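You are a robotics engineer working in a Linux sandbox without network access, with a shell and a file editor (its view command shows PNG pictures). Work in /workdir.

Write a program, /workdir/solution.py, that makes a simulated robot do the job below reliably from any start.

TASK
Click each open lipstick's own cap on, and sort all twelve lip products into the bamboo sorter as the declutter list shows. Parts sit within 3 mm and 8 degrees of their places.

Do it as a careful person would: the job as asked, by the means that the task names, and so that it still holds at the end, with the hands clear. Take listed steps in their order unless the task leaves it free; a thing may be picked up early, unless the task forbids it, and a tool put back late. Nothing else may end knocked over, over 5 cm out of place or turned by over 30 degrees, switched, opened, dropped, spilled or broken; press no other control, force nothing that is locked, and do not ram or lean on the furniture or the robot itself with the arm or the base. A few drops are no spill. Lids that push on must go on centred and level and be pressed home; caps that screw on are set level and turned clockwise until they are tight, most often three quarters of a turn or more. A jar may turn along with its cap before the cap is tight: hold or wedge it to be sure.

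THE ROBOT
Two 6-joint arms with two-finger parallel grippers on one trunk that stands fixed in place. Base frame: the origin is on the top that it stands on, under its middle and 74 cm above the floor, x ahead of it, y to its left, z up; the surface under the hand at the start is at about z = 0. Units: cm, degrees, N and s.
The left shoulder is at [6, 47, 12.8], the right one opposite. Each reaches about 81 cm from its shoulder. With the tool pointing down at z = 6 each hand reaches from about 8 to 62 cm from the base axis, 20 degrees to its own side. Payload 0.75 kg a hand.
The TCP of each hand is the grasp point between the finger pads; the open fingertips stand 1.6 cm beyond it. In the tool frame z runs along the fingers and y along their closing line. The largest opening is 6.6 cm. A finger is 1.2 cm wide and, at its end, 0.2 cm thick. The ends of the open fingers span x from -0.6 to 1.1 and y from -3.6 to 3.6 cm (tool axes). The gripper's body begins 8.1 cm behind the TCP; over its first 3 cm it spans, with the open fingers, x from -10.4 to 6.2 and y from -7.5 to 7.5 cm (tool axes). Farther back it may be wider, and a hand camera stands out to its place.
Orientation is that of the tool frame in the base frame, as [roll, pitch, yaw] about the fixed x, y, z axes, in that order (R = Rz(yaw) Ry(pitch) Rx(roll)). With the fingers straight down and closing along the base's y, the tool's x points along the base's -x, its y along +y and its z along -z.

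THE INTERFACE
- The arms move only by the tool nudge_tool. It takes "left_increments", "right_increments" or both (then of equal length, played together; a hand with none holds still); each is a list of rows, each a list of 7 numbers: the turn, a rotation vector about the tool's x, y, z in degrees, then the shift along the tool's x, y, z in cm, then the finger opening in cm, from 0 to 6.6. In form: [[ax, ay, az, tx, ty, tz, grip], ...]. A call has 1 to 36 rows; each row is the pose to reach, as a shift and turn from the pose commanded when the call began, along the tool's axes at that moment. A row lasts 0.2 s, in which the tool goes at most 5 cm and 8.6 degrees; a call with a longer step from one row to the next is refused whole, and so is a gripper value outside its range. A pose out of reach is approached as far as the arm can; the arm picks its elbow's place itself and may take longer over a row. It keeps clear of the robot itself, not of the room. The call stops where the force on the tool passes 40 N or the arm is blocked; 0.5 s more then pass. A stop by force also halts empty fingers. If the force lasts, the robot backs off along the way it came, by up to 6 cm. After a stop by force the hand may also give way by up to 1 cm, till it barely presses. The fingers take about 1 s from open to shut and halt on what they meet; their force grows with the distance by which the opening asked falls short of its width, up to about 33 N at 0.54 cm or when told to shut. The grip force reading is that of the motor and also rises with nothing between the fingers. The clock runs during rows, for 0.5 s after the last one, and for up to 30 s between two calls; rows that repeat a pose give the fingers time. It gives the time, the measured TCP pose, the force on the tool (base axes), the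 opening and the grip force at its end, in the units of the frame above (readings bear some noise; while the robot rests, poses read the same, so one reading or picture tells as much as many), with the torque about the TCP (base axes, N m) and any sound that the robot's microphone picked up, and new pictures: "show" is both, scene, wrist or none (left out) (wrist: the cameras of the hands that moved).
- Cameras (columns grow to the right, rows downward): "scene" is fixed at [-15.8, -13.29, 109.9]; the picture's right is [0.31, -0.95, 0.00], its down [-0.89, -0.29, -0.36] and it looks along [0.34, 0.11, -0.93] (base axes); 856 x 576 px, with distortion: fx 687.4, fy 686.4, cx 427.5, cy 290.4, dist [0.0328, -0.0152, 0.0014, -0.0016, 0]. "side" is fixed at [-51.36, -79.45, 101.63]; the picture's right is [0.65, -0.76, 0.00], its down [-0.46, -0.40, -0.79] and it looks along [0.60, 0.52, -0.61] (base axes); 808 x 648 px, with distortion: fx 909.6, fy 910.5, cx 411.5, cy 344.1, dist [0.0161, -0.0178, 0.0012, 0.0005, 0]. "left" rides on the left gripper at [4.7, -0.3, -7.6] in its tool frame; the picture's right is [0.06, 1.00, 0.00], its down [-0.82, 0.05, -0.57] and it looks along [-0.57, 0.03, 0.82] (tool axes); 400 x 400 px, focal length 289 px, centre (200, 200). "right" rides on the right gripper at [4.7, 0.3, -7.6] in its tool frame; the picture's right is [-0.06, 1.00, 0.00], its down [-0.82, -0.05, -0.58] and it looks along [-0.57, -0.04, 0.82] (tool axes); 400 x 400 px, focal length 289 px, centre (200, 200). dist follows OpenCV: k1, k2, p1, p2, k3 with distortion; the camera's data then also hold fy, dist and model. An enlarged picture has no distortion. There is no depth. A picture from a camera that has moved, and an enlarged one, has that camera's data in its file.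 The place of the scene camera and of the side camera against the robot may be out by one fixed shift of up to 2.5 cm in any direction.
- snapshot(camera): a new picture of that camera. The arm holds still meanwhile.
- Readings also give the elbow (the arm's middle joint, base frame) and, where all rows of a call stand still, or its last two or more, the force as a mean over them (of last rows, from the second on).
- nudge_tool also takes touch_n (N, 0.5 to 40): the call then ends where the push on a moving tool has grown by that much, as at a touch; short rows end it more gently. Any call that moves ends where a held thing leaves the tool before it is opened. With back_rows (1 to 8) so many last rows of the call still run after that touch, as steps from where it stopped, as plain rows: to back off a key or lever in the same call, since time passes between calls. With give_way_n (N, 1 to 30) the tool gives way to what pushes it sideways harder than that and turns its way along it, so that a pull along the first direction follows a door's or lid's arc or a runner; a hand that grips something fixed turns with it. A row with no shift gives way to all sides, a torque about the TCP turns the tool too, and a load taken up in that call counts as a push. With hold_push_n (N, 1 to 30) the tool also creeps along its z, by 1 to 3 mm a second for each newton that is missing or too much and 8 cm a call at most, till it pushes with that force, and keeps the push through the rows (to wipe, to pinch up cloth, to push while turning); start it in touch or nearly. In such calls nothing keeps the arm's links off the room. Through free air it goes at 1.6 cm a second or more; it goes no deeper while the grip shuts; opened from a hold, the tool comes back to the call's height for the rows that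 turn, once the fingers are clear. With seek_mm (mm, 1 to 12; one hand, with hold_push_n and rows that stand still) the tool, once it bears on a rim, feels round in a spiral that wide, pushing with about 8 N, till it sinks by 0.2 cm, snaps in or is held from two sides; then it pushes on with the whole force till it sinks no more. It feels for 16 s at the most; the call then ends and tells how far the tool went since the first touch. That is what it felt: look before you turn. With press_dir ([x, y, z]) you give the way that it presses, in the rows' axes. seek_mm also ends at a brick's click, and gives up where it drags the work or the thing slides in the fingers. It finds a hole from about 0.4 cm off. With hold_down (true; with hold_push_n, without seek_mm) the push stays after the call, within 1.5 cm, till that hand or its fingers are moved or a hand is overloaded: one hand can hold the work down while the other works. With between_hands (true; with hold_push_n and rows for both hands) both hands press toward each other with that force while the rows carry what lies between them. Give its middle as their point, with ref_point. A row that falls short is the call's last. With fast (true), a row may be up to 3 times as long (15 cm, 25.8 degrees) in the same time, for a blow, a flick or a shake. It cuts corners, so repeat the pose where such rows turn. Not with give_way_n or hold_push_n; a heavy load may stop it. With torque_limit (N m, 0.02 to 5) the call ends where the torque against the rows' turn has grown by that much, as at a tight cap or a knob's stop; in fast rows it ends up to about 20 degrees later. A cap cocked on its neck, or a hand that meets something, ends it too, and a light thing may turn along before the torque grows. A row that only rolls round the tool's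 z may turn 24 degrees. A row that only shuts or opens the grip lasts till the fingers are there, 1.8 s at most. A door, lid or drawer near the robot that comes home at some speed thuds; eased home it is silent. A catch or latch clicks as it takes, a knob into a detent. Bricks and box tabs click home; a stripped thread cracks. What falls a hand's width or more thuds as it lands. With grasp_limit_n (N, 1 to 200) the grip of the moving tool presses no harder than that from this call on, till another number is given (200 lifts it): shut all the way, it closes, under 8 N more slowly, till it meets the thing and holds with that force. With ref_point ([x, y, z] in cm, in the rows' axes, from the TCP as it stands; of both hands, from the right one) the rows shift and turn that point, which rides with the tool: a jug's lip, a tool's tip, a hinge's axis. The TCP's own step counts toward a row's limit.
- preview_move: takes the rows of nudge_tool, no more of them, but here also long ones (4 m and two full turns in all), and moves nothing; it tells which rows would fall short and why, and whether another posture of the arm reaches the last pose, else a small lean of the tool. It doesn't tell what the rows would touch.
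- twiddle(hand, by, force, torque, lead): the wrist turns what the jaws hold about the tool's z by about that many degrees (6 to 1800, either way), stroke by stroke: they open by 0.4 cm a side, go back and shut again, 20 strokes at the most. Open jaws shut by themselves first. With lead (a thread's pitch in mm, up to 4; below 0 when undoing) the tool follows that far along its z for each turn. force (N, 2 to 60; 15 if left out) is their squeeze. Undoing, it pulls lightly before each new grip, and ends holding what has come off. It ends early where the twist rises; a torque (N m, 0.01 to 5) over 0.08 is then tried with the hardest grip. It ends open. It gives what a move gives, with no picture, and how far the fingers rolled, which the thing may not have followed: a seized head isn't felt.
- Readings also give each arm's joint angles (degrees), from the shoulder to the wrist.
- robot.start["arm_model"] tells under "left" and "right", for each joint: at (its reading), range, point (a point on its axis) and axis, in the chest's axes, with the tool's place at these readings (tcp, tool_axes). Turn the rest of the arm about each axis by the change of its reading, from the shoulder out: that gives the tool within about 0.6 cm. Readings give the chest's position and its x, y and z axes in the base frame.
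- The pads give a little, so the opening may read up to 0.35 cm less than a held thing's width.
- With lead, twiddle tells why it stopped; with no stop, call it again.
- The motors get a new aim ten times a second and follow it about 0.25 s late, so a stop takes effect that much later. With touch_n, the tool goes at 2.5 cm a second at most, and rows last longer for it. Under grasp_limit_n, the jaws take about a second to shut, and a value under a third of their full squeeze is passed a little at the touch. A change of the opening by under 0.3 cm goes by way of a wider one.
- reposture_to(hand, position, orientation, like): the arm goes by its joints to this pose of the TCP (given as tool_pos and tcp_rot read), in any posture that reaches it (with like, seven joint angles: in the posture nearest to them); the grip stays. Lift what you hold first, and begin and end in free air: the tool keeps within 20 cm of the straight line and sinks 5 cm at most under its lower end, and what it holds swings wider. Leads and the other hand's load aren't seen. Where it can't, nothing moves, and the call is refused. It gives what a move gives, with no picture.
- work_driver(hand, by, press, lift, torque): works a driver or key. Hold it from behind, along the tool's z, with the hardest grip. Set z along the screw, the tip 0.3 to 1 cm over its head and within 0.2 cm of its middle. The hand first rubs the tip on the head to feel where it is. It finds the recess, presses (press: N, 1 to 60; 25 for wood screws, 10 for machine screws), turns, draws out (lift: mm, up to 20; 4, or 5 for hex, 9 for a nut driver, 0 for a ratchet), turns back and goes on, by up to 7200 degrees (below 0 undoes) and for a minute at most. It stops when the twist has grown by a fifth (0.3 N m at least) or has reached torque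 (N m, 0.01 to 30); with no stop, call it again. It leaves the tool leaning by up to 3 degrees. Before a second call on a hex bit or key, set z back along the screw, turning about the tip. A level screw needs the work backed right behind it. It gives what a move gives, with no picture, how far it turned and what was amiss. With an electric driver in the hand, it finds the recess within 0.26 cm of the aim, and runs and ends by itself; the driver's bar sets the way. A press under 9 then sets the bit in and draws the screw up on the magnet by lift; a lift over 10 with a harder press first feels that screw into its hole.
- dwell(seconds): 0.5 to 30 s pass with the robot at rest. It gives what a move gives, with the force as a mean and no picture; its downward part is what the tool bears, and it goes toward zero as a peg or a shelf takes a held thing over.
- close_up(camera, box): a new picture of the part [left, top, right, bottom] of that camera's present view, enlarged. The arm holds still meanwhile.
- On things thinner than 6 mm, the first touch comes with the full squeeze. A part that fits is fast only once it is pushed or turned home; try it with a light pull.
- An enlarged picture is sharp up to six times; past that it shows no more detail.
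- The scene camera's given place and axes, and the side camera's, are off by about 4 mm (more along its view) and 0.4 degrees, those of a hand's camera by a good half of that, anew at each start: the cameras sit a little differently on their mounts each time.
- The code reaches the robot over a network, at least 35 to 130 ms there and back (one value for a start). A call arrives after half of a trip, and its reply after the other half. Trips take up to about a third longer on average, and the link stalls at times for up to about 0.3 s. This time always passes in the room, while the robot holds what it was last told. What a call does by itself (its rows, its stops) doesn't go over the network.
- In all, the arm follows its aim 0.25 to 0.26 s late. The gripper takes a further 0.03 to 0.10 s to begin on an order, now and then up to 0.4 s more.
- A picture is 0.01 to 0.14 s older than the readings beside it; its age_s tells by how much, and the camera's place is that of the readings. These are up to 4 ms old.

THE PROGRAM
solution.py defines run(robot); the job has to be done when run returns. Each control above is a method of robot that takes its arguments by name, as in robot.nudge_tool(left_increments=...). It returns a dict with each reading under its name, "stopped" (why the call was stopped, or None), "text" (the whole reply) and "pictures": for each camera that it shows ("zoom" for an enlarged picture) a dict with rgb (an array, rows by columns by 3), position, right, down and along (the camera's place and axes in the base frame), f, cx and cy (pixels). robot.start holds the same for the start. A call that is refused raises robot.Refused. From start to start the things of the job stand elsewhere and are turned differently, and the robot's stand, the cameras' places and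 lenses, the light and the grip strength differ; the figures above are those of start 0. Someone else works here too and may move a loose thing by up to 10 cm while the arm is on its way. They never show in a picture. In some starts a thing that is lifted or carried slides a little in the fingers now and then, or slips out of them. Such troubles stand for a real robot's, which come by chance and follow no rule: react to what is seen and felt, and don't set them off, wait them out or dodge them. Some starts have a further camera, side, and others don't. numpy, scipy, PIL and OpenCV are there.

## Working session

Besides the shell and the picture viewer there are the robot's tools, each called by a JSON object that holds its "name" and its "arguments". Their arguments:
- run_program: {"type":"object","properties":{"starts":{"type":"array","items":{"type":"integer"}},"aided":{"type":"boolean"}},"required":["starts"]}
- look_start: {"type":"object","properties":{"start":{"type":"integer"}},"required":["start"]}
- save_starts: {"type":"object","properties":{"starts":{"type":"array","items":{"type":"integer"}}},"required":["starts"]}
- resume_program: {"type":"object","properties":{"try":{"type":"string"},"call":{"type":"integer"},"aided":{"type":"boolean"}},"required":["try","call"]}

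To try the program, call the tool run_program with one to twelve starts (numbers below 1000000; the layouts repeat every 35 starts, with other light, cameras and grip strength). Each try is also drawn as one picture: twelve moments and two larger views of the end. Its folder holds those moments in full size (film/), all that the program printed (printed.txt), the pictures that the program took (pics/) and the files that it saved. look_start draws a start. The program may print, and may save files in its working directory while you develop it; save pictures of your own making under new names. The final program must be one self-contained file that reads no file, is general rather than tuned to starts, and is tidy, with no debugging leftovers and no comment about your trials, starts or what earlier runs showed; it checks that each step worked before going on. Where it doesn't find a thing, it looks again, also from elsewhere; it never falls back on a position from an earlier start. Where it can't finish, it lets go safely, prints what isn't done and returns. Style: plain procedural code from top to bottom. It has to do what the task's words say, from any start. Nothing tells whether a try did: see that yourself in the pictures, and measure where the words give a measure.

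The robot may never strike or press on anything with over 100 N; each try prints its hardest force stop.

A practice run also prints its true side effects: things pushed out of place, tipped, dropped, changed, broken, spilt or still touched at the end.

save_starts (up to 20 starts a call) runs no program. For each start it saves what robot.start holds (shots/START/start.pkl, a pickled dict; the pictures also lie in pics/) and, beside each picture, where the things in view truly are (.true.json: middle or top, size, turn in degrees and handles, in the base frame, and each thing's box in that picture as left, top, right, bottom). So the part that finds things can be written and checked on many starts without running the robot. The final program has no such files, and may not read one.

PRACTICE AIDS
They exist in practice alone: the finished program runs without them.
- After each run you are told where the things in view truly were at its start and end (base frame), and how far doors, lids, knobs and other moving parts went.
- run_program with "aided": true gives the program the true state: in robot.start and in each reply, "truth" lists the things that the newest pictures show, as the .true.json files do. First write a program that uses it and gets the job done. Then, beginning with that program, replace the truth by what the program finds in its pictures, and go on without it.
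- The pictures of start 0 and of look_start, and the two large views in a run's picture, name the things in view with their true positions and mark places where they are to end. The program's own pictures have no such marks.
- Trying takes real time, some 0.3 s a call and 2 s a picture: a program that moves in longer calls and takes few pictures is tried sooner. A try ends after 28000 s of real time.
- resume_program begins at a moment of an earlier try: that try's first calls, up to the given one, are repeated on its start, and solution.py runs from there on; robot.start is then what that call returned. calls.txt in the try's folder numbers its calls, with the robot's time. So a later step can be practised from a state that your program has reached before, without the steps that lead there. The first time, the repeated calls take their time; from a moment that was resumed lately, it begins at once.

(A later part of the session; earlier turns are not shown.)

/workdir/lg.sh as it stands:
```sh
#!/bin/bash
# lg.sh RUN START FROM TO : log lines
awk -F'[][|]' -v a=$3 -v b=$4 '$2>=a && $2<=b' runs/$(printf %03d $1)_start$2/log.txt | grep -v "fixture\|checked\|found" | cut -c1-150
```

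View /workdir/runs/053_start2129/film.png

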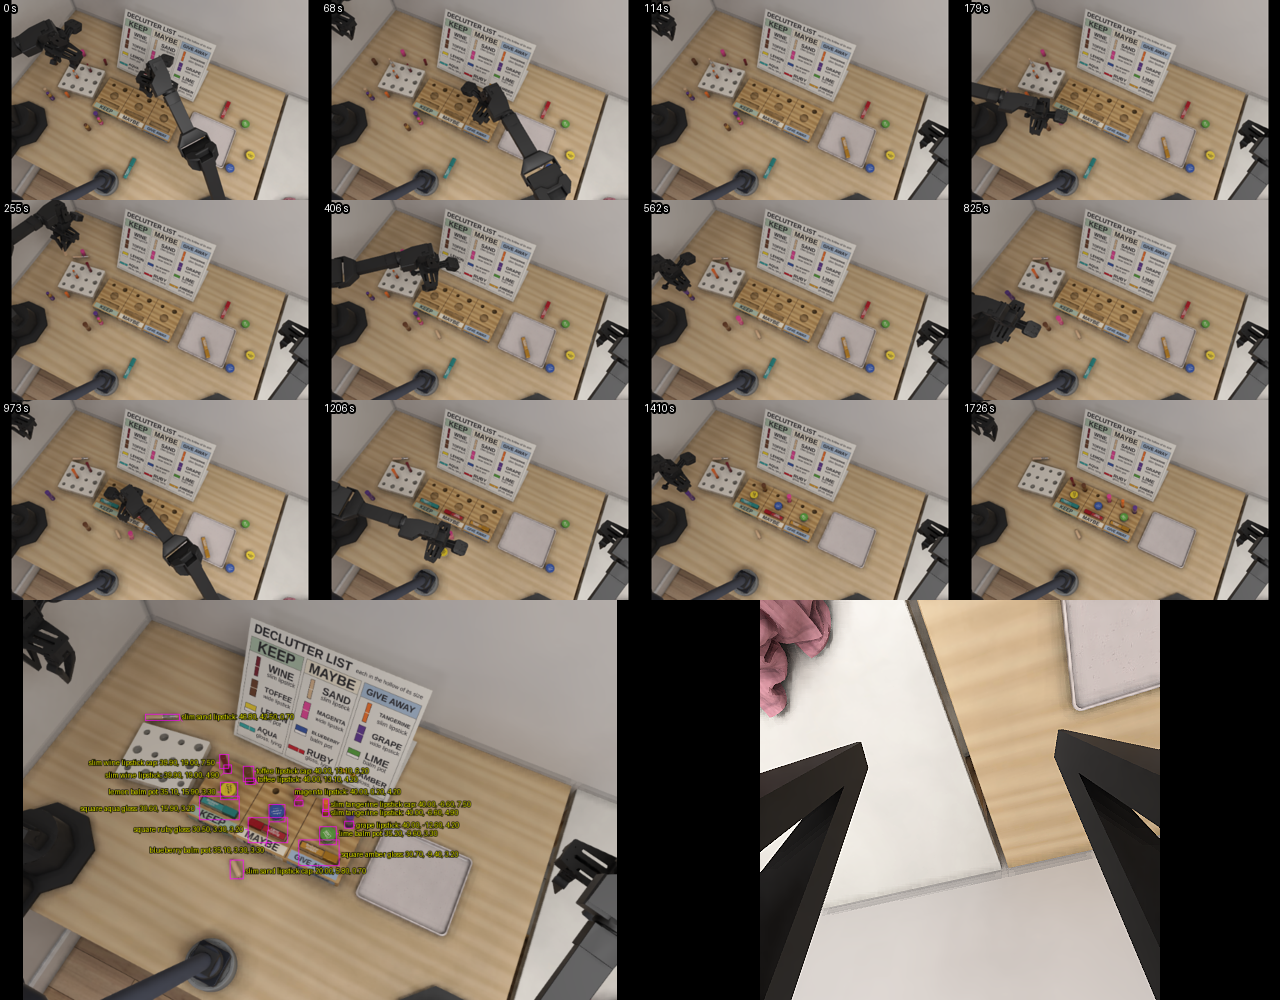

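```bash
cd /workdir && ./lg.sh 53 2129 0 200 | cut -c1-200 | grep -v "push\|calib" | head -150; cat runs/053_start2129/*.txt | grep -i "sand" | grep -v "^\[" | head
```

```text
[64|168] borne tangerineC 0.98 0.91 [26.38 36.28  0.  ] 
[64|168] rather the GIVE AWAY slim lipstick's cap 0.46
[65|170] borne magentaC 0.94 0.92 [49.55 42.39  0.  ] 
[66|172] borne toffeeC 0.91 0.73 [38.98 52.34  0.  ] 
[67|174] borne wineC 0.86 0.75 [49.66 29.39  0.  ] 
[68|175] borne grapeC 0.78 0.82 [23.7  18.98  0.  ] 
[69|180] borne sand 0.54 0.78 [40.84 42.43  0.7 ] 
[70|182] borne sandC 0.43 0.83 [23.89 46.21 -0.  ] 
[70|182] == plan wineC 0.03 left tilt 0.00 heading 0.00 [50.01 29.39  4.3 ] -> [41.99 33.24  5.28]
[72|189] locate wineC 0.83 0.87 [49.74 29.49 -0.  ] moved [ 0.08  0.11 -0.  ]
[74|192] locate wineC 0.82 0.85 [49.77 29.44 -0.  ] moved [ 0.03 -0.06 -0.  ]
[76|196] grip [-0.02  0.04 -0.01] [-0.18  0.81  0.33]
[77|198] width 1.31
[79|203] held wineC 0.81 0.94 change [-0.8  -0.29  0.05  0.07 -0.   -0.08]
[81|214] held wineC 0.75 0.94 change [-0.01  0.06  0.    0.   -0.    0.  ]
[81|214] askew [ 0.02 -0.65  0.  ]
[82|215] locate wine 0.73 0.68 [42.04 33.22  0.7 ] moved [ 0.05 -0.02  0.  ]
[86|225] held wineC 0.78 0.91 change [ 0.15  0.02  0.   -0.    0.    0.01]
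[86|225] lined up [ 0.02 -0.04  0.1 ] 0.71
[87|225] locate wine 0.40 0.78 [42.04 33.21  0.7 ] moved [-0.   -0.01  0.  ]
[96|240] !! nudge_tool None snap
[100|247] locate wine 0.78 0.87 [42.03 33.17  0.7 ] moved [-0.09 -0.01 -0.  ]
[100|247] == plan toffeeC 0.23 left tilt 0.00 heading -48.00 [39.22 52.08  3.9 ] -> [16.68 18.99  3.6 ]
[102|254] locate toffeeC 0.89 0.90 [39.   52.45 -0.  ] moved [ 0.02  0.11 -0.  ]
[104|257] locate toffeeC 0.88 0.69 [38.98 52.44 -0.  ] moved [-0.03 -0.01 -0.  ]
[106|262] grip [ 0.05 -0.01 -0.15] [0.61 0.11 0.14]
[107|264] width 1.88
[109|268] held toffeeC 0.80 0.97 change [ 0.38 -0.27 -0.05 -0.06 -0.01  0.11]
[112|287] held toffeeC 0.64 0.96 change [-0.05  0.1   0.01  0.01 -0.   -0.02]
[112|287] askew [-0.6  -0.36  0.  ]
[113|288] locate toffee 0.53 0.71 [16.64 18.77  0.  ] moved [-0.04 -0.22  0.  ]
[116|296] held toffeeC 0.64 0.93 change [-0.01  0.02  0.01 -0.   -0.    0.  ]
[116|296] lined up [-0.04 -0.03  0.08] 0.73
[117|297] locate toffee 0.54 0.72 [16.65 18.79  0.  ] moved [0.01 0.01 0.  ]
[126|309] !! nudge_tool None snap
[129|313] locate toffee 0.85 0.62 [16.64 18.76  0.  ] moved [-0.01 -0.01  0.  ]
[129|313] == plan sandC 0.13 left tilt 0.00 heading 36.00 [24.17 46.42  4.3 ] -> [40.84 42.43  5.28]
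[131|321] locate sandC 0.57 0.85 [23.84 46.26  0.  ] moved [-0.05  0.04  0.  ]
[133|324] locate sandC 0.54 0.74 [23.84 46.26  0.  ] moved [-0.  0.  0.]
[136|331] grip [-0.02  0.07 -0.1 ] [0.02 0.47 0.77]
[137|334] width 1.33
[139|338] held sandC 0.51 0.89 change [-0.02  0.42 -0.   -0.03 -0.    0.1 ]
[141|351] held sandC 0.41 0.75 change [ 0.17  0.69 -0.01 -0.08  0.    0.12]
[141|351] askew [-0.12 -0.95 -0.  ]
[142|352] locate sand 0.63 0.71 [40.87 42.39  0.7 ] moved [ 0.03 -0.04  0.  ]
[146|364] held sandC 0.46 0.63 change [-0.05  1.35  0.01 -0.14  0.    0.19]
[147|365] held sandC 0.49 0.78 change [ -0.14 -10.56  -0.02   0.35  -0.01   1.4 ]
[148|366] held sandC 0.53 0.56 change [-0.19  0.34 -0.06 -0.15 -0.    0.55]
[148|366] lined up [-0.38 -0.06  1.83] 8.82
[150|373] held sandC 0.47 0.60 change [ 0.77 -3.01  0.15  0.25  0.04 -0.19]
[151|374] held sandC 0.50 0.72 change [ 0.16 -0.68  0.01  0.07  0.   -0.26]
[152|376] held sandC 0.50 0.59 change [ 0.69 -2.36  0.02  0.21  0.05 -0.1 ]
[152|376] askew [ 1.19  2.29 -0.  ]
[154|381] held sandC 0.48 0.65 change [ 0.29 -1.9   0.06  0.15  0.02 -0.28]
[154|381] askew [0.25 1.27 0.  ]
[155|382] locate sand 0.53 0.79 [40.81 42.39  0.7 ] moved [-0.05  0.01  0.  ]
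[158|388] held sandC 0.47 0.69 change [-0.24 -0.03 -0.01 -0.01 -0.    0.02]
[158|388] lined up [-0.06 -0.01  0.09] 1.31
[171|412] held sandC 0.49 0.74 change [-0.12 -3.31 -0.04 -0.31 -0.01  0.4 ]
[173|418] held sandC 0.52 0.73 change [ 0.07 -0.26  0.02  0.08  0.    0.02]
[173|418] askew [ 0.13 -0.41 -0.  ]
[174|419] locate sand 0.61 0.86 [40.81 42.45  0.7 ] moved [-0.01  0.05  0.  ]
[177|428] held sandC 0.53 0.81 change [ 0.12 -2.33  0.08  0.17  0.   -0.33]
[177|428] lined up [-0.13  0.07 -0.37] 1.85
[181|440] held sandC 0.55 0.79 change [ 0.3  -0.11  0.23 -0.05  0.01  0.15]
[181|440] lined up [-0.02  0.05  0.13] 2.06
[195|467] held sandC 0.61 0.70 change [-1.02 -0.74  0.16 -0.23 -0.06  0.04]
[197|472] held sandC 0.61 0.75 change [ 0.37 -0.18  0.3   0.11  0.03 -0.33]
[197|472] askew [ 0.25 -0.64 -0.  ]
[198|473] locate sand 0.29 0.47 [41.14 42.21  0.7 ] moved [ 0.33 -0.24  0.  ]
[198|473] setback the MAYBE slim lipstick is not where it was
```

```bash
cd /workdir && wc -l src/*.py && cat src/80_job.py
```

```text
   142 src/10_geometry.py
   151 src/20_motion.py
   152 src/30_vision.py
   117 src/40_fixtures.py
   125 src/45_shapes.py
   145 src/50_calibration.py
   354 src/55_finding.py
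   437 src/60_planning.py
   393 src/70_handling.py
   229 src/80_job.py
  2245 total


# ---------------------------------------------------------------------------
# The job
# ---------------------------------------------------------------------------

# Each a place over the sorter, a heading and a tilt.
CALIBRATION_VIEWS = ((-3, 14, 18, 80, 5), (-6, 11, 15, 35, 0), (1, 10, 15, 125, -5),
                     (-2, 17, 14, 85, 25), (5, 24, 16, 105, 10), (-9, 13, 20, 10, 0), (-9, -2, 14, 60, 15))
RACK_VIEWS = ((10, (-4, 0, 17)), (-70, (-1, 4, 17)))
SEARCH_VIEWS = ((10, 24), (45, 24), (85, 24), (85, 40), (50, 42), (15, 42))  # bearing and reach from a shoulder


def begin(robot):
    pictures = robot.start['pictures']
    W.update(robot=robot, read={}, width={}, things=[], clicks=0, table_colours={}, permitted={},
             opening=dict.fromkeys(SIDES, OPEN), held=dict.fromkeys(SIDES), sightings={side: [] for side in SIDES},
             calibration={side: np.zeros(len(CALIBRATION_SPREAD)) for side in SIDES})
    remember(robot.start)
    W['aim'] = dict(W['read'])
    W['mount'] = {side: inv(W['read'][side]) @ given_pose(pictures[side]) for side in SIDES}
    W['scene_pose'] = given_pose(pictures['scene'])
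    W['lens'] = {camera: {'f': picture['f'], 'centre': np.array([picture['cx'], picture['cy']]),
                          'size': np.array(picture['rgb'].shape[1::-1])} for camera, picture in pictures.items()}


def table_view():
    return scene_view([[x, y, z] for x in (-4, 66) for y in (-60, 60) for z in (0, 7)], 16)


def find_fixtures():
    """Finds the sorter, the rack, the tray, the list and the scene camera's true place."""
    view = scene_view()
    view['pose'], W['sorter'] = place_scene_camera(view, search_fixture(view, 'sorter')[0])
    W['scene_pose'] = view['pose']
    for name in ('rack', 'tray', 'list'):
        W[name] = search_fixture(view, name)[0]
    view = table_view()
    view['pose'], W['sorter'] = place_scene_camera(view, W['sorter'])
    W['scene_pose'], W['table'] = view['pose'], W['sorter']
    check_fixtures(view)
    note_colour_cast(view)


def check_fixtures(view):
    for name in FIXTURES:
        T, share = fit_fixture(view, name, W[name], 6)
        if share < 0.5:
            T, share = max((T, share + 0.1), search_fixture(view, name), key=lambda fit: fit[1])
        trace('fixture', name, share, T[:2, 3])
        if share < 0.35:
            raise Setback(f'the {name} cannot be seen')
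        W[name] = T


def calibrate_arm(side):
    """Looks at the sorter and the rack from several postures, to learn where hand and camera truly are."""
    sign, found = 1 if side == 'left' else -1, 0
    views = [('sorter', tool_pose(carry(W['sorter'], [u, sign * v, z]), -sign * heading, tilt))
             for u, v, z, heading, tilt in CALIBRATION_VIEWS]
    if side == 'left':
        views += [('rack', tool_pose(W['rack'][:3, 3] + shift, heading, 0)) for heading, shift in RACK_VIEWS]
    W['opening'][side] = 4.0
    for name, T in views:
        if strain(side, T) == np.inf or crowding(side, T, 4.0, ()) > 0:
            continue
        travel(side, T)
        view = hand_view(side)
        if found < 2:
            sight_fingers(view)
            view['pose'] = tool(side) @ camera_on_tool(side)
        found += sight_fixture(view, name, 4 if found else 11)
        note_colour_cast(dict(view, pose=tool(side) @ camera_on_tool(side)))
    trace('calibration', side, found, W['calibration'][side])
    park(side)
    if found < 3:
        raise Setback(f'the {side} hand does not see the sorter')


def missing():
    return [thing for thing in W['things'] if not known(thing)]


def search_with_hands():
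    """Looks for missing things with the hands' cameras, all over the table; first where they last were."""
    places = [thing['last_place'] for thing in missing() if thing['last_place'] is not None]

    def remoteness(T):
        return min((norm(T[:2, 3] - place[:2]) for place in places), default=0)

    views = {side: sorted((search_pose(side, *view) for view in SEARCH_VIEWS), key=remoteness) for side in SIDES}
    for side in sorted(SIDES, key=lambda side: remoteness(views[side][0])):
        for T in views[side]:
            if missing() and strain(side, T) < np.inf and crowding(side, T, OPEN, ()) < np.inf:
                park(other_side(side))
                W['opening'][side] = 0 if W['held'][side] else OPEN
                travel(side, T)
                find_things(look_at(side), missing())
                trace('found', side, T[:2, 3])


def search_pose(side, bearing, reach):
    bearing *= -1 if side == 'left' else 1
    return tool_pose(tucked(side, bearing, reach, 21)[:3, 3], bearing, -12)


def check_seated(gloss):
    """A gloss that is not well centred in its hollow may rest on the rim. It is then noted so, to be placed again."""
    seat = hollow('gloss', gloss['section'])
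    T = refit(look_at('scene', bounds('gloss', seat, 1.8)), gloss, seat, 1.0)[2]
    along, across, _ = carry(inv(T), seat[:3, 3])
    trace('seated', gloss['name'], along, across)
    if max(abs(along), 0.8 * abs(across)) > 0.17 + 0.03 * gloss['reseated']:
        rise = (SORTER_TOP - HOLLOW_FLOOR['gloss']) * np.clip(abs(along) / 0.3, 0.55, 1)
        gloss['pose'] = T @ pose(ry(np.copysign(rise / 2 / GLOSS[0], along)), rise / 2 * UP)
        gloss['reseated'] += 1


def survey():
    """Checks that everything is where it is thought to be, and finds what is not."""
    for side in SIDES:
        park(side)
    view = table_view()
    check_fixtures(view)
    prepare_search(view)
    nearby = np.array([[x, y, 0] for x in (-0.2, 0, 0.2) for y in (-0.2, 0, 0.2)])
    for thing in W['things']:
        if thing['pose'] is not None and likeness(view, thing, thing['pose'], nearby).max() < 0.8 * FAINT:
            lose(thing)
    trace('checked', view)
    if missing():
        find_things(view, missing())
        trace('found', 'scene')
        search_with_hands()
    for thing in W['things']:
        if thing['shape'] == 'gloss' and is_sorted(thing):
            check_seated(thing)


def regroup():
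    """After a setback: makes sure of what each hand holds."""
    for side in SIDES:
        anchor(side)
        if W['held'][side] and not gripping(side):
            W['held'][side] = None
        if W['held'][side]:
            lift(side, max(0.5, TRAVEL_HEIGHT - carry(tool(side), loaded_hand(side))[:, 2].min()))
            try:
                sight_held(side)
            except Setback:
                put_away(side)
        else:
            set_opening(side, max(W['opening'][side], W['width'][side] + 0.6))


def set_up():
    """Parks the arms, finds the fixtures, calibrates the arms and reads the list. Tells whether that worked."""
    for attempt in range(3):
        try:
            for side in SIDES:
                anchor(side)
                swing(side, [shifted(parked(side), -3 * attempt * UP)])
            find_fixtures()
            for side in SIDES:
                calibrate_arm(side)
            read_list()
            return True
        except (Setback, W['robot'].Refused) as setback:
            print('Setback:', setback)
    return False


def doubt_the_rest():
    """Forgets where the things are that no step is found for, as they may be mistaken. Tells whether there were any."""
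    doubtful = [thing for thing in W['things']
                if thing['pose'] is not None and not is_sorted(thing) and not thing['refuted']]
    for thing in doubtful:
        forget(thing)
    return bool(doubtful)


def work():
    """Takes step after step, till a fresh look at the table shows nothing more that can be done."""
    upset, surveyed = True, False
    for _ in range(80):
        try:
            if upset:
                regroup()
                survey()
                upset, surveyed = False, True
            trace('step')
            place, lipstick, thing = choose_step()
            if thing:
                surveyed = False
                do_step(place, lipstick, thing)
            elif surveyed and not doubt_the_rest():
                return
            else:
                upset = True
        except (Setback, W['robot'].Refused) as setback:
            print('Setback:', setback)
            trace('setback', setback)
            upset = True


def finish():
    """Lets go of anything still held, draws both hands back and tells what is not done."""
    for side in SIDES:
        try:
            if W['held'][side]:
                put_away(side)
            park(side)
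        except (Setback, W['robot'].Refused) as setback:
            print(f'The {side} hand is not clear:', setback)
    undone = [thing for thing in W['things'] if 'cap' not in thing['shape'] and not is_sorted(thing)]
    for thing in undone:
        print('Not done:', thing['name'], 'is not',
              'sorted' if thing['shape'] == thing['kind'] else 'capped and not sorted')
    if not undone:
        print('All six caps are on and all twelve products are in the sorter.')


def run(robot):
    begin(robot)
    if not set_up():
        print('Not done: nothing is capped or sorted, because the table could not be made out.')
        return
    work()
    finish()
```

```bash
cd /workdir && cat src/70_handling.py
```

```text
# ---------------------------------------------------------------------------
# Taking, setting down and capping
# ---------------------------------------------------------------------------

GRIP_FORCE = 22
PEEK = ((-24, -12, 0, 12, 22, 37),  # the hand's tilt
        (3.8, 2.2, 0, 0, -0.5, -2.2))  # how far ahead a cap then leaves its lipstick in view
VARIATIONS = ((0, 0), (0, 0), (0.2, 0), (-0.2, 0), (0, 0.18), (0, -0.18), (0.35, 0), (-0.35, 0))


def trace(*words):
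    pass


def look_at(camera, points=None):
    """A picture, round these points if there are any. A hand's load is masked, and so is the list if in the way."""
    view = hand_view(camera, points) if camera in SIDES else scene_view(points)
    held = W['held'].get(camera)
    if held:
        hide(view, casing(held['shape'], view['tool'] @ held['in_hand'], 0.08))
    if camera not in SIDES and behind_list(view['pose'][:3, 3], np.mean(points, 0)):
        hide(view, carry(W['list'] @ SHEET, SHEET_CORNERS))
    return view


def casing(shape, T, margin):
    """Points round a thing whose hull just covers it."""
    if shape == 'gloss':
        return bounds(shape, T, margin)
    return carry(T, np.vstack([circle([0, 0, z], radius(shape) + margin, 16)[:, :3]
                               for z in (-margin, HEIGHT[shape] + margin)]))


def locate(side, thing, span):
    """Finds a thing anew with the hand's camera, within span of where it should be.

    Its colour or a clear outline must prove it. With a narrow span, just after it was seen or held,
    a fainter outline will do.
    """
    view = look_at(side, bounds(thing['shape'], thing['pose'], span + 0.8))
    score, share, T = refit(view, thing, thing['pose'], span)
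    trace('locate', thing, view, T, score, share)
    mistaken = span > 1 and rather_lipstick(view, thing, T)
    if mistaken:
        lipstick_of(thing)['pose'] = T
    proven = score > CLEAR and share > 0.3 or score > FAINT and share > 0.4 or share > (0.52 if span < 1 else 0.7)
    if mistaken or not proven or span > 1 and off_colour(view, thing, T):
        forget(thing)
        raise Setback(f"{thing['name']} is not where it was")
    thing['pose'] = righted(view, thing['shape'], T)
    if thing['pose'] is not T:
        raise Setback(f"{thing['name']} lies the other way round")


def forget(thing):
    thing['refuted'].append(thing['pose'][:3, 3])
    lose(thing)


def lose(thing):
    thing.update(last_place=thing['pose'][:3, 3], pose=None)


def fit_held(view, thing, widely):
    """The held thing's pose, near where it was or anywhere between the fingers, and its outline's share on edges."""
    frame = view['tool'] @ pose(np.eye(3), GRIP)
    before = inv(frame) @ view['tool'] @ thing['in_hand']
    starts = [frame @ twist([0, angle, 0, shift, 0, 0]) @ before
              for angle, shift in ((0, 0), (-2.5, 0), (2.5, 0), (0, -0.15), (0, 0.15), (-2, -0.13), (2, 0.13))]
    if widely:
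        steps, found = np.arange(-1.8, 1.9, 0.15), []
        shifts = np.stack(np.meshgrid(steps, 0, steps), -1).reshape(-1, 3) @ frame[:3, :3].T
        for angle in (0, -7, 7, -14, 14, -22, 22, -32, 32, -45, 45):
            swung = frame @ twist([0, angle, 0, 0, 0, 0]) @ before
            scores = likeness(view, thing, swung, shifts)
            found.append((scores.max() + (angle == 0), shifted(swung, shifts[scores.argmax()])))
        starts[1:] = [start for _, start in sorted(found, key=lambda item: -item[0])[:6]]
    fits = [fit_shape(view, thing['shape'], start, frame, [0.7, 3, 0.7, 0.2, 0.06, 0.2], 0.15) for start in starts]

    def merit(fit):
        T, share, count = fit
        change = untwist(inv(frame) @ T @ inv(before))
        explained = (share - 0.3) * min(1.2, count / (fits[0][2] + 1))
        return (likeness(view, thing, T)[0] + snugness(view, thing, T) + 1.5 * explained
                - 0.005 * norm(change[:3]) - 0.02 * min(norm(change[:3]), 3) - 0.1 * norm(change[3:]))

    return max(fits, key=merit)[:2]


def sight_held(side):
    """Finds how the thing sits in the fingers, and returns the picture. It may have slid or swung in them."""
    thing = W['held'][side]
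    if not gripping(side):
        raise Setback(f"{thing['name']} is not in the fingers")
    for margin, enough in ((0.7, 0.64), (2.5, 1.1), (0.7, 0.4)):
        view = hand_view(side, bounds(thing['shape'], tool(side) @ thing['in_hand'], margin))
        prepare_search(view)
        T, share = fit_held(view, thing, margin > 1)
        trace('held', thing, view, T, likeness(view, thing, T)[0], share)
        if share > enough or margin > 1:
            thing['in_hand'] = inv(view['tool']) @ T
        if share > enough:
            return view
    raise Setback(f"{thing['name']} cannot be made out in the fingers")


def nearest_pose(side, poses):
    return max(poses, key=lambda T: np.trace(T[:3, :3].T @ tool(side)[:3, :3]))


def take(side, thing, hold, start):
    """Picks a thing up with the planned hold, and lifts it clear."""
    shape, opening = thing['shape'], approach_opening(thing['shape'])
    W['opening'][side] = opening
    travel(side, within_reach(side, drawn_back(start, TRAVEL_HEIGHT + 1 - start[2, 3])))
    above = GRIP_DEPTH[shape] + 1.5 if upright(thing['pose']) else 2.6
    locate(side, thing, 1.4)
    goal = nearest_pose(side, grasps(shape, thing['pose'], hold))
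    if crowding(side, goal, opening, (thing,), 0.0) == np.inf:
        raise Setback(f"the hand does not fit round {thing['name']} as planned")
    swing(side, [within_reach(side, T) for T in straight(tool(side), shifted(goal, (above + 0.5) * UP))])
    locate(side, thing, 0.5)
    target = carry(nearest_pose(side, grasps(shape, thing['pose'], hold)), GRIP)
    if not close_in(side, GRIP, target + above * UP, 0.12):
        raise Setback(f"the {side} hand does not get to {thing['name']}")
    for _ in range(2):
        if offset_from(side, GRIP, target)[2] < -0.15:
            sink(side, GRIP, target, -offset_from(side, GRIP, target)[2])
    trace('grip', offset_from(side, GRIP, target), untwist(inv(goal) @ tool(side))[:3])
    if norm(offset_from(side, GRIP, target)) > 0.45:
        raise Setback(f"the {side} hand does not get down to {thing['name']}")
    set_opening(side, 0, grasp_limit_n=GRIP_FORCE)
    trace('width', W['width'][side])
    in_hand = inv(tool(side)) @ thing['pose']
    if not -0.45 < W['width'][side] - gripped_width(shape, in_hand) < 0.3:
        set_opening(side, opening)
        raise Setback(f"the fingers did not close on {thing['name']}")
    if shape == 'gloss':  # the fingers square it
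        in_hand = (in_hand @ pose(np.eye(3), GLOSS * UP) @ pose(rx(np.arctan(in_hand[1, 2] / in_hand[1, 1])), 0)
                   @ pose(np.eye(3), -GLOSS * UP))
    in_hand[1, 3] -= carry(in_hand, carry(inv(in_hand), GRIP) * [shape == 'gloss', 0, 1])[1]  # the fingers centre it
    thing.update(in_hand=in_hand, pose=None, refuted=[], fumbles=0, misses=0)
    W['held'][side] = thing
    lift(side, 3.0)
    view = sight_held(side)
    T = view['tool'] @ thing['in_hand']
    turned = righted(view, shape, T)
    if turned is not T:
        thing['in_hand'] = inv(view['tool']) @ turned
        raise Setback(f"{thing['name']} is held by its other end")


def gripped_width(shape, in_hand):
    if shape == 'gloss':
        return 2 * radius(shape)
    heights, radii, _ = zip(*PROFILES[shape])
    return 2 * np.interp(carry(inv(in_hand), GRIP)[2] - 0.6, heights, radii)


def gripping(side):
    return W['width'][side] > 0.6


def carry_over(side, goal, height, spared=(), ahead=0.0):
    """Brings the held thing, turned as it is to be, to that height over its goal, or so far ahead of there."""
    thing = W['held'][side]
    for attempt in range(5):
        turn = correction(thing['shape'], tool(side) @ thing['in_hand'], goal)
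        if attempt == 0 or norm(turn) > 5:
            cost, T = best_release(side, thing, inv(thing['in_hand']), goal, spared)
            if cost == np.inf:
                raise Setback(f"{thing['name']} cannot be brought to its place as it is held")
            offset = height * UP - ahead * unit(T[:3, 0] * [1, 1, 0])
            travel(side, within_reach(side, shifted(T, offset)))
        elif norm(turn * ([0.6, 0.6, 2.2] if thing['shape'] == 'gloss' else 1)) < 1.5 or attempt > 2:
            return
        else:
            T = pose(twist([*turn, 0, 0, 0])[:3, :3] @ (tool(side) @ thing['in_hand'])[:3, :3], goal[:3, 3] + offset)
            T = within_reach(side, T @ inv(thing['in_hand']))
            top = within_reach(side, shifted(T, 1.5 * UP))
            swing(side, [*straight(tool(side), top), top, *straight(top, T, 0.7)])
        sight_held(side)
        trace('askew', correction(thing['shape'], tool(side) @ thing['in_hand'], goal))
    raise Setback(f"{thing['name']} keeps swinging in the fingers")


def correction(shape, now, goal):
    """The turn, as a rotation vector in degrees, that a thing lacks to sit as at its goal."""
    if shape == 'gloss':
        return min((untwist(goal @ flat(0, 0, spin) @ inv(now))[:3] for spin in (0, 180)), key=norm)
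    return np.cross(now[:3, 2], goal[:3, 2]) / DEG


def sight_hollow(side, goal, rise):
    """The goal in the sorter or rack as this arm sees it from here, given how much higher the arm has felt its rim."""
    name = 'sorter' if ground(goal[:3, 3]) == SORTER_TOP else 'rack'
    mouth = goal[:3, 3] * [1, 1, 0] + ground(goal[:3, 3]) * UP
    view = look_at(side, mouth + CORNERS * [6, 6, 0])
    for thing in W['things']:
        if thing['pose'] is not None and norm(thing['pose'][:3, 3] - mouth) < 20:
            hide(view, casing(thing['shape'], thing['pose'], 0.15))
    outline = placed(pose(np.eye(3), -mouth) @ W[name], FIXTURES[name][0](0.15))
    outline = outline[norm(outline[:, :3], axis=1) < 11]
    start = pose(np.eye(3), mouth + rise * UP)
    x, share, count, _ = fit_edges(view, lambda x: drawn(view, placed(start @ twist(x), outline)),
                                   [0.1, 0.1, 0.5, 0.3, 0.3, 0.05], np.geomspace(0.4 * view['scale'], 2.5, 6))
    trace('hollow', view, placed(start @ twist(x), outline), x, share, count)
    if share < 0.4 or share * count < 20:
        raise Setback(f'the {name} is not where it was')
    return varied(side, start @ twist(x) @ shifted(goal, -mouth))


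def varied(side, goal):
    """The goal, moved a little another way after each miss with the held thing; first along the line of sight."""
    along, across = VARIATIONS[W['held'][side]['misses'] % len(VARIATIONS)]
    return shifted(goal, rz(azimuth(tool(side)[:3, 0]) * DEG) @ [along, across, 0])


def askew(side, goal):
    """By how many degrees the held thing is turned against its goal."""
    thing = W['held'][side]
    return norm(correction(thing['shape'], tool(side) @ thing['in_hand'], goal))


def line_up(side, goal, height, tolerance):
    """Brings the held thing's foot to that height over the goal. Tells whether it got there without sliding."""
    thing, point = W['held'][side], goal[:3, 3] + height * UP
    for _ in range(4):
        foot = thing['in_hand'][:3, 3]
        arrived = close_in(side, foot, point, tolerance)
        sight_held(side)
        trace('lined up', offset_from(side, thing['in_hand'][:3, 3], point), askew(side, goal))
        if askew(side, goal) > 4.5:
            break
        if arrived and norm((tool(side)[:3, :3] @ (thing['in_hand'][:3, 3] - foot)) * [1, 1, 0.25]) < tolerance:
            return True
    return False


def foot_offset(side, goal):
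    return offset_from(side, W['held'][side]['in_hand'][:3, 3], goal[:3, 3])


def push_down(side, goal, beyond, firmness):
    """Sinks the held thing to a little beyond the goal, and gives the height that is left.

    It ends early when the thing clicks or strays, or when the command leads it by firmness.
    """
    lead, clicks, height = 0.0, W['clicks'], -foot_offset(side, goal)[2]
    while height + beyond > 0.07 and lead < firmness and W['clicks'] == clicks:
        depth = min(0.5, max(height + 0.03, 0.25))
        sink(side, W['held'][side]['in_hand'][:3, 3], goal[:3, 3], depth)
        before, height = height, -foot_offset(side, goal)[2]
        lead = max(0.0, lead + 0.85 * depth - (before - height))
        trace('push', foot_offset(side, goal), lead)
        if lead > 0.15 and norm(foot_offset(side, goal)[:2]) > 0.5:
            break
    return height


def let_go(side, T):
    """Opens the fingers, notes the thing at T, and draws the hand up off it."""
    thing, W['held'][side] = W['held'][side], None
    thing['pose'] = T
    set_opening(side, approach_opening(thing['shape']) - 0.3)
    clear = drawn_back(tool(side), min(GRIP_DEPTH[thing['shape']], 2.5) + 2.2)
    swing(side, [within_reach(side, T) for T in straight(tool(side), clear, 0.8)])


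def drop_allowed(side, depth):
    """How far above its floor the held thing may be let go; a corner or the fingertips may touch before its foot."""
    if depth < 0.1:
        return 0.6
    thing = W['held'][side]
    T = tool(side) @ thing['in_hand']
    lowest = min(casing(thing['shape'], T, 0)[:, 2].min(),
                 carry(tool(side), hand_points(round(W['width'][side], 1)))[:, 2].min() - depth)
    return min(depth - 0.15, max(0.45 * depth, T[2, 3] - lowest + 0.25))


def set_down(side, goal):
    """Puts the held thing on the table or into a hollow, and checks that it stays there."""
    thing, top, rise = W['held'][side], ground(goal[:3, 3]), 0.0
    depth = max(0, top - goal[2, 3])
    for _ in range(5):
        carry_over(side, goal, depth + 2.0)
        aim = sight_hollow(side, goal, rise) if sunk(goal) else goal
        if not line_up(side, aim, depth + 0.6, 0.08 if sunk(goal) else 0.3):
            continue
        if sunk(goal):
            aim = sight_hollow(side, goal, rise)
            if norm(foot_offset(side, aim)[:2]) > 0.13 and not line_up(side, aim, depth + 0.6, 0.08):
                continue
        height = push_down(side, aim, -0.1, 0.45) if sunk(goal) else push_down(side, aim, 0.15, 0.3)
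        sight_held(side)
        trace('down', foot_offset(side, aim), askew(side, aim))
        height = (height - foot_offset(side, aim)[2]) / 2
        overhanging = thing['shape'] == 'gloss' and abs(foot_offset(side, aim) @ aim[:3, 0]) > 0.27
        if height < drop_allowed(side, depth) and askew(side, aim) < (7 if sunk(goal) else 4) and not overhanging:
            let_go(side, aim if sunk(goal) else shifted(aim, -foot_offset(side, aim) * [1, 1, 0]))
            return locate(side, thing, 0.5 if sunk(goal) else 0.9)
        thing['misses'] += 1
        if 0.75 * depth < height < depth + 0.5:  # it stands on the rim
            rise = aim[2, 3] + height - top
        lift(side, max(1.0, depth + 1.5 - height))
        sight_held(side)
    raise Setback(f"{thing['name']} does not go into its place")


def click_on(side, lipstick):
    """Puts the held cap over its lipstick and presses it home."""
    cap, length = lipstick['cap'], HEIGHT[lipstick['shape']] - CAP_SEAT[lipstick['shape']]
    for _ in range(4):
        ahead = np.interp(-np.arcsin(cap['in_hand'][0, 2]) / DEG, *PEEK)
        carry_over(side, cap_seat(lipstick), length + 2.2, (lipstick,), ahead)
        locate(side, lipstick, 1.2)
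        if not line_up(side, varied(side, cap_seat(lipstick)), length + 0.6, 0.07):
            continue
        if ahead < 1:
            locate(side, lipstick, 0.3)
        seat, clicks = varied(side, cap_seat(lipstick)), W['clicks']
        if norm(foot_offset(side, seat)[:2]) > 0.12 and not line_up(side, seat, length + 0.6, 0.07):
            continue
        height = push_down(side, seat, 0.5, 0.7)
        if W['clicks'] > clicks and height < 0.8:
            push_down(side, seat, 0.1, 0.1)
            lipstick.update(pose=shifted(lipstick['pose'], -foot_offset(side, seat) * [0.5, 0.5, 0]),
                            shape=lipstick['kind'])
            W['things'] = [thing for thing in W['things'] if thing is not cap]
            let_go(side, None)
            return locate(side, lipstick, 0.5)
        cap['misses'] += 1
        lift(side, length + 2.0 - height)
        sight_held(side)
    raise Setback(f"{cap['name']} does not click on")


def lower_at(side, T):
    """Lowers the hand to T and by the slack beyond, or till its load touches, and lets go."""
    place = shifted(T @ W['held'][side]['in_hand'], -SLACK * UP)
    travel(side, within_reach(side, shifted(T, 3 * UP)))
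    push_down(side, place, 0.1, 0.3)
    let_go(side, place)


def lay_down(side, goal):
    """Lays the held gloss on the table, which levels it, and checks that it is there."""
    thing = W['held'][side]
    cost, T = best_release(side, thing, inv(thing['in_hand']), goal, ())
    if cost == np.inf:
        raise Setback(f"{thing['name']} cannot be laid down as it is held")
    lower_at(side, T)
    locate(side, thing, 1.4)


def put_away(side):
    """Puts whatever the hand holds, however it sits in the fingers, on a free part of the table."""
    thing = W['held'][side]
    places = [place for place in standing_places(thing) + lying_places(thing) if not sunk(place)]
    releases = (best_release(side, thing, inv(thing['in_hand']), place, ()) for place in places)
    T = next((T for cost, T in releases if cost < np.inf), None)
    if T is None:
        spot = free_spots(thing, tucked(side, 0, 25)[:2, 3], 4.0)[0]
        T = tool_pose(spot, azimuth(spot - SHOULDER[side]), 0)
        T = shifted(T, UP * (SLACK - carry(T, loaded_hand(side))[:, 2].min()))
    lower_at(side, T)
    lose(thing)


def do_step(place, lipstick, thing):
    """Takes a thing, unless it is in hand already, and brings it to its place or onto its lipstick."""
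    if place is None:
        put_away(holder(thing))
        raise Setback(f"{thing['name']} had to be put down")
    _, side, hold, start = plan_move(thing, place, (lipstick,) if lipstick else ())
    trace('plan', thing, _, side, hold, start, place)
    try:
        park(other_side(side))
        if hold is not None:
            take(side, thing, hold, start)
        if lipstick:
            click_on(side, lipstick)
        elif thing['shape'] == 'gloss' and not sunk(place):
            lay_down(side, place)
        else:
            set_down(side, place)
    except Setback:
        thing['setbacks'] += 1
        thing['fumbles'] += 1
        thing['tried'] += [] if hold is None else [(side, hold)]
        raise
```

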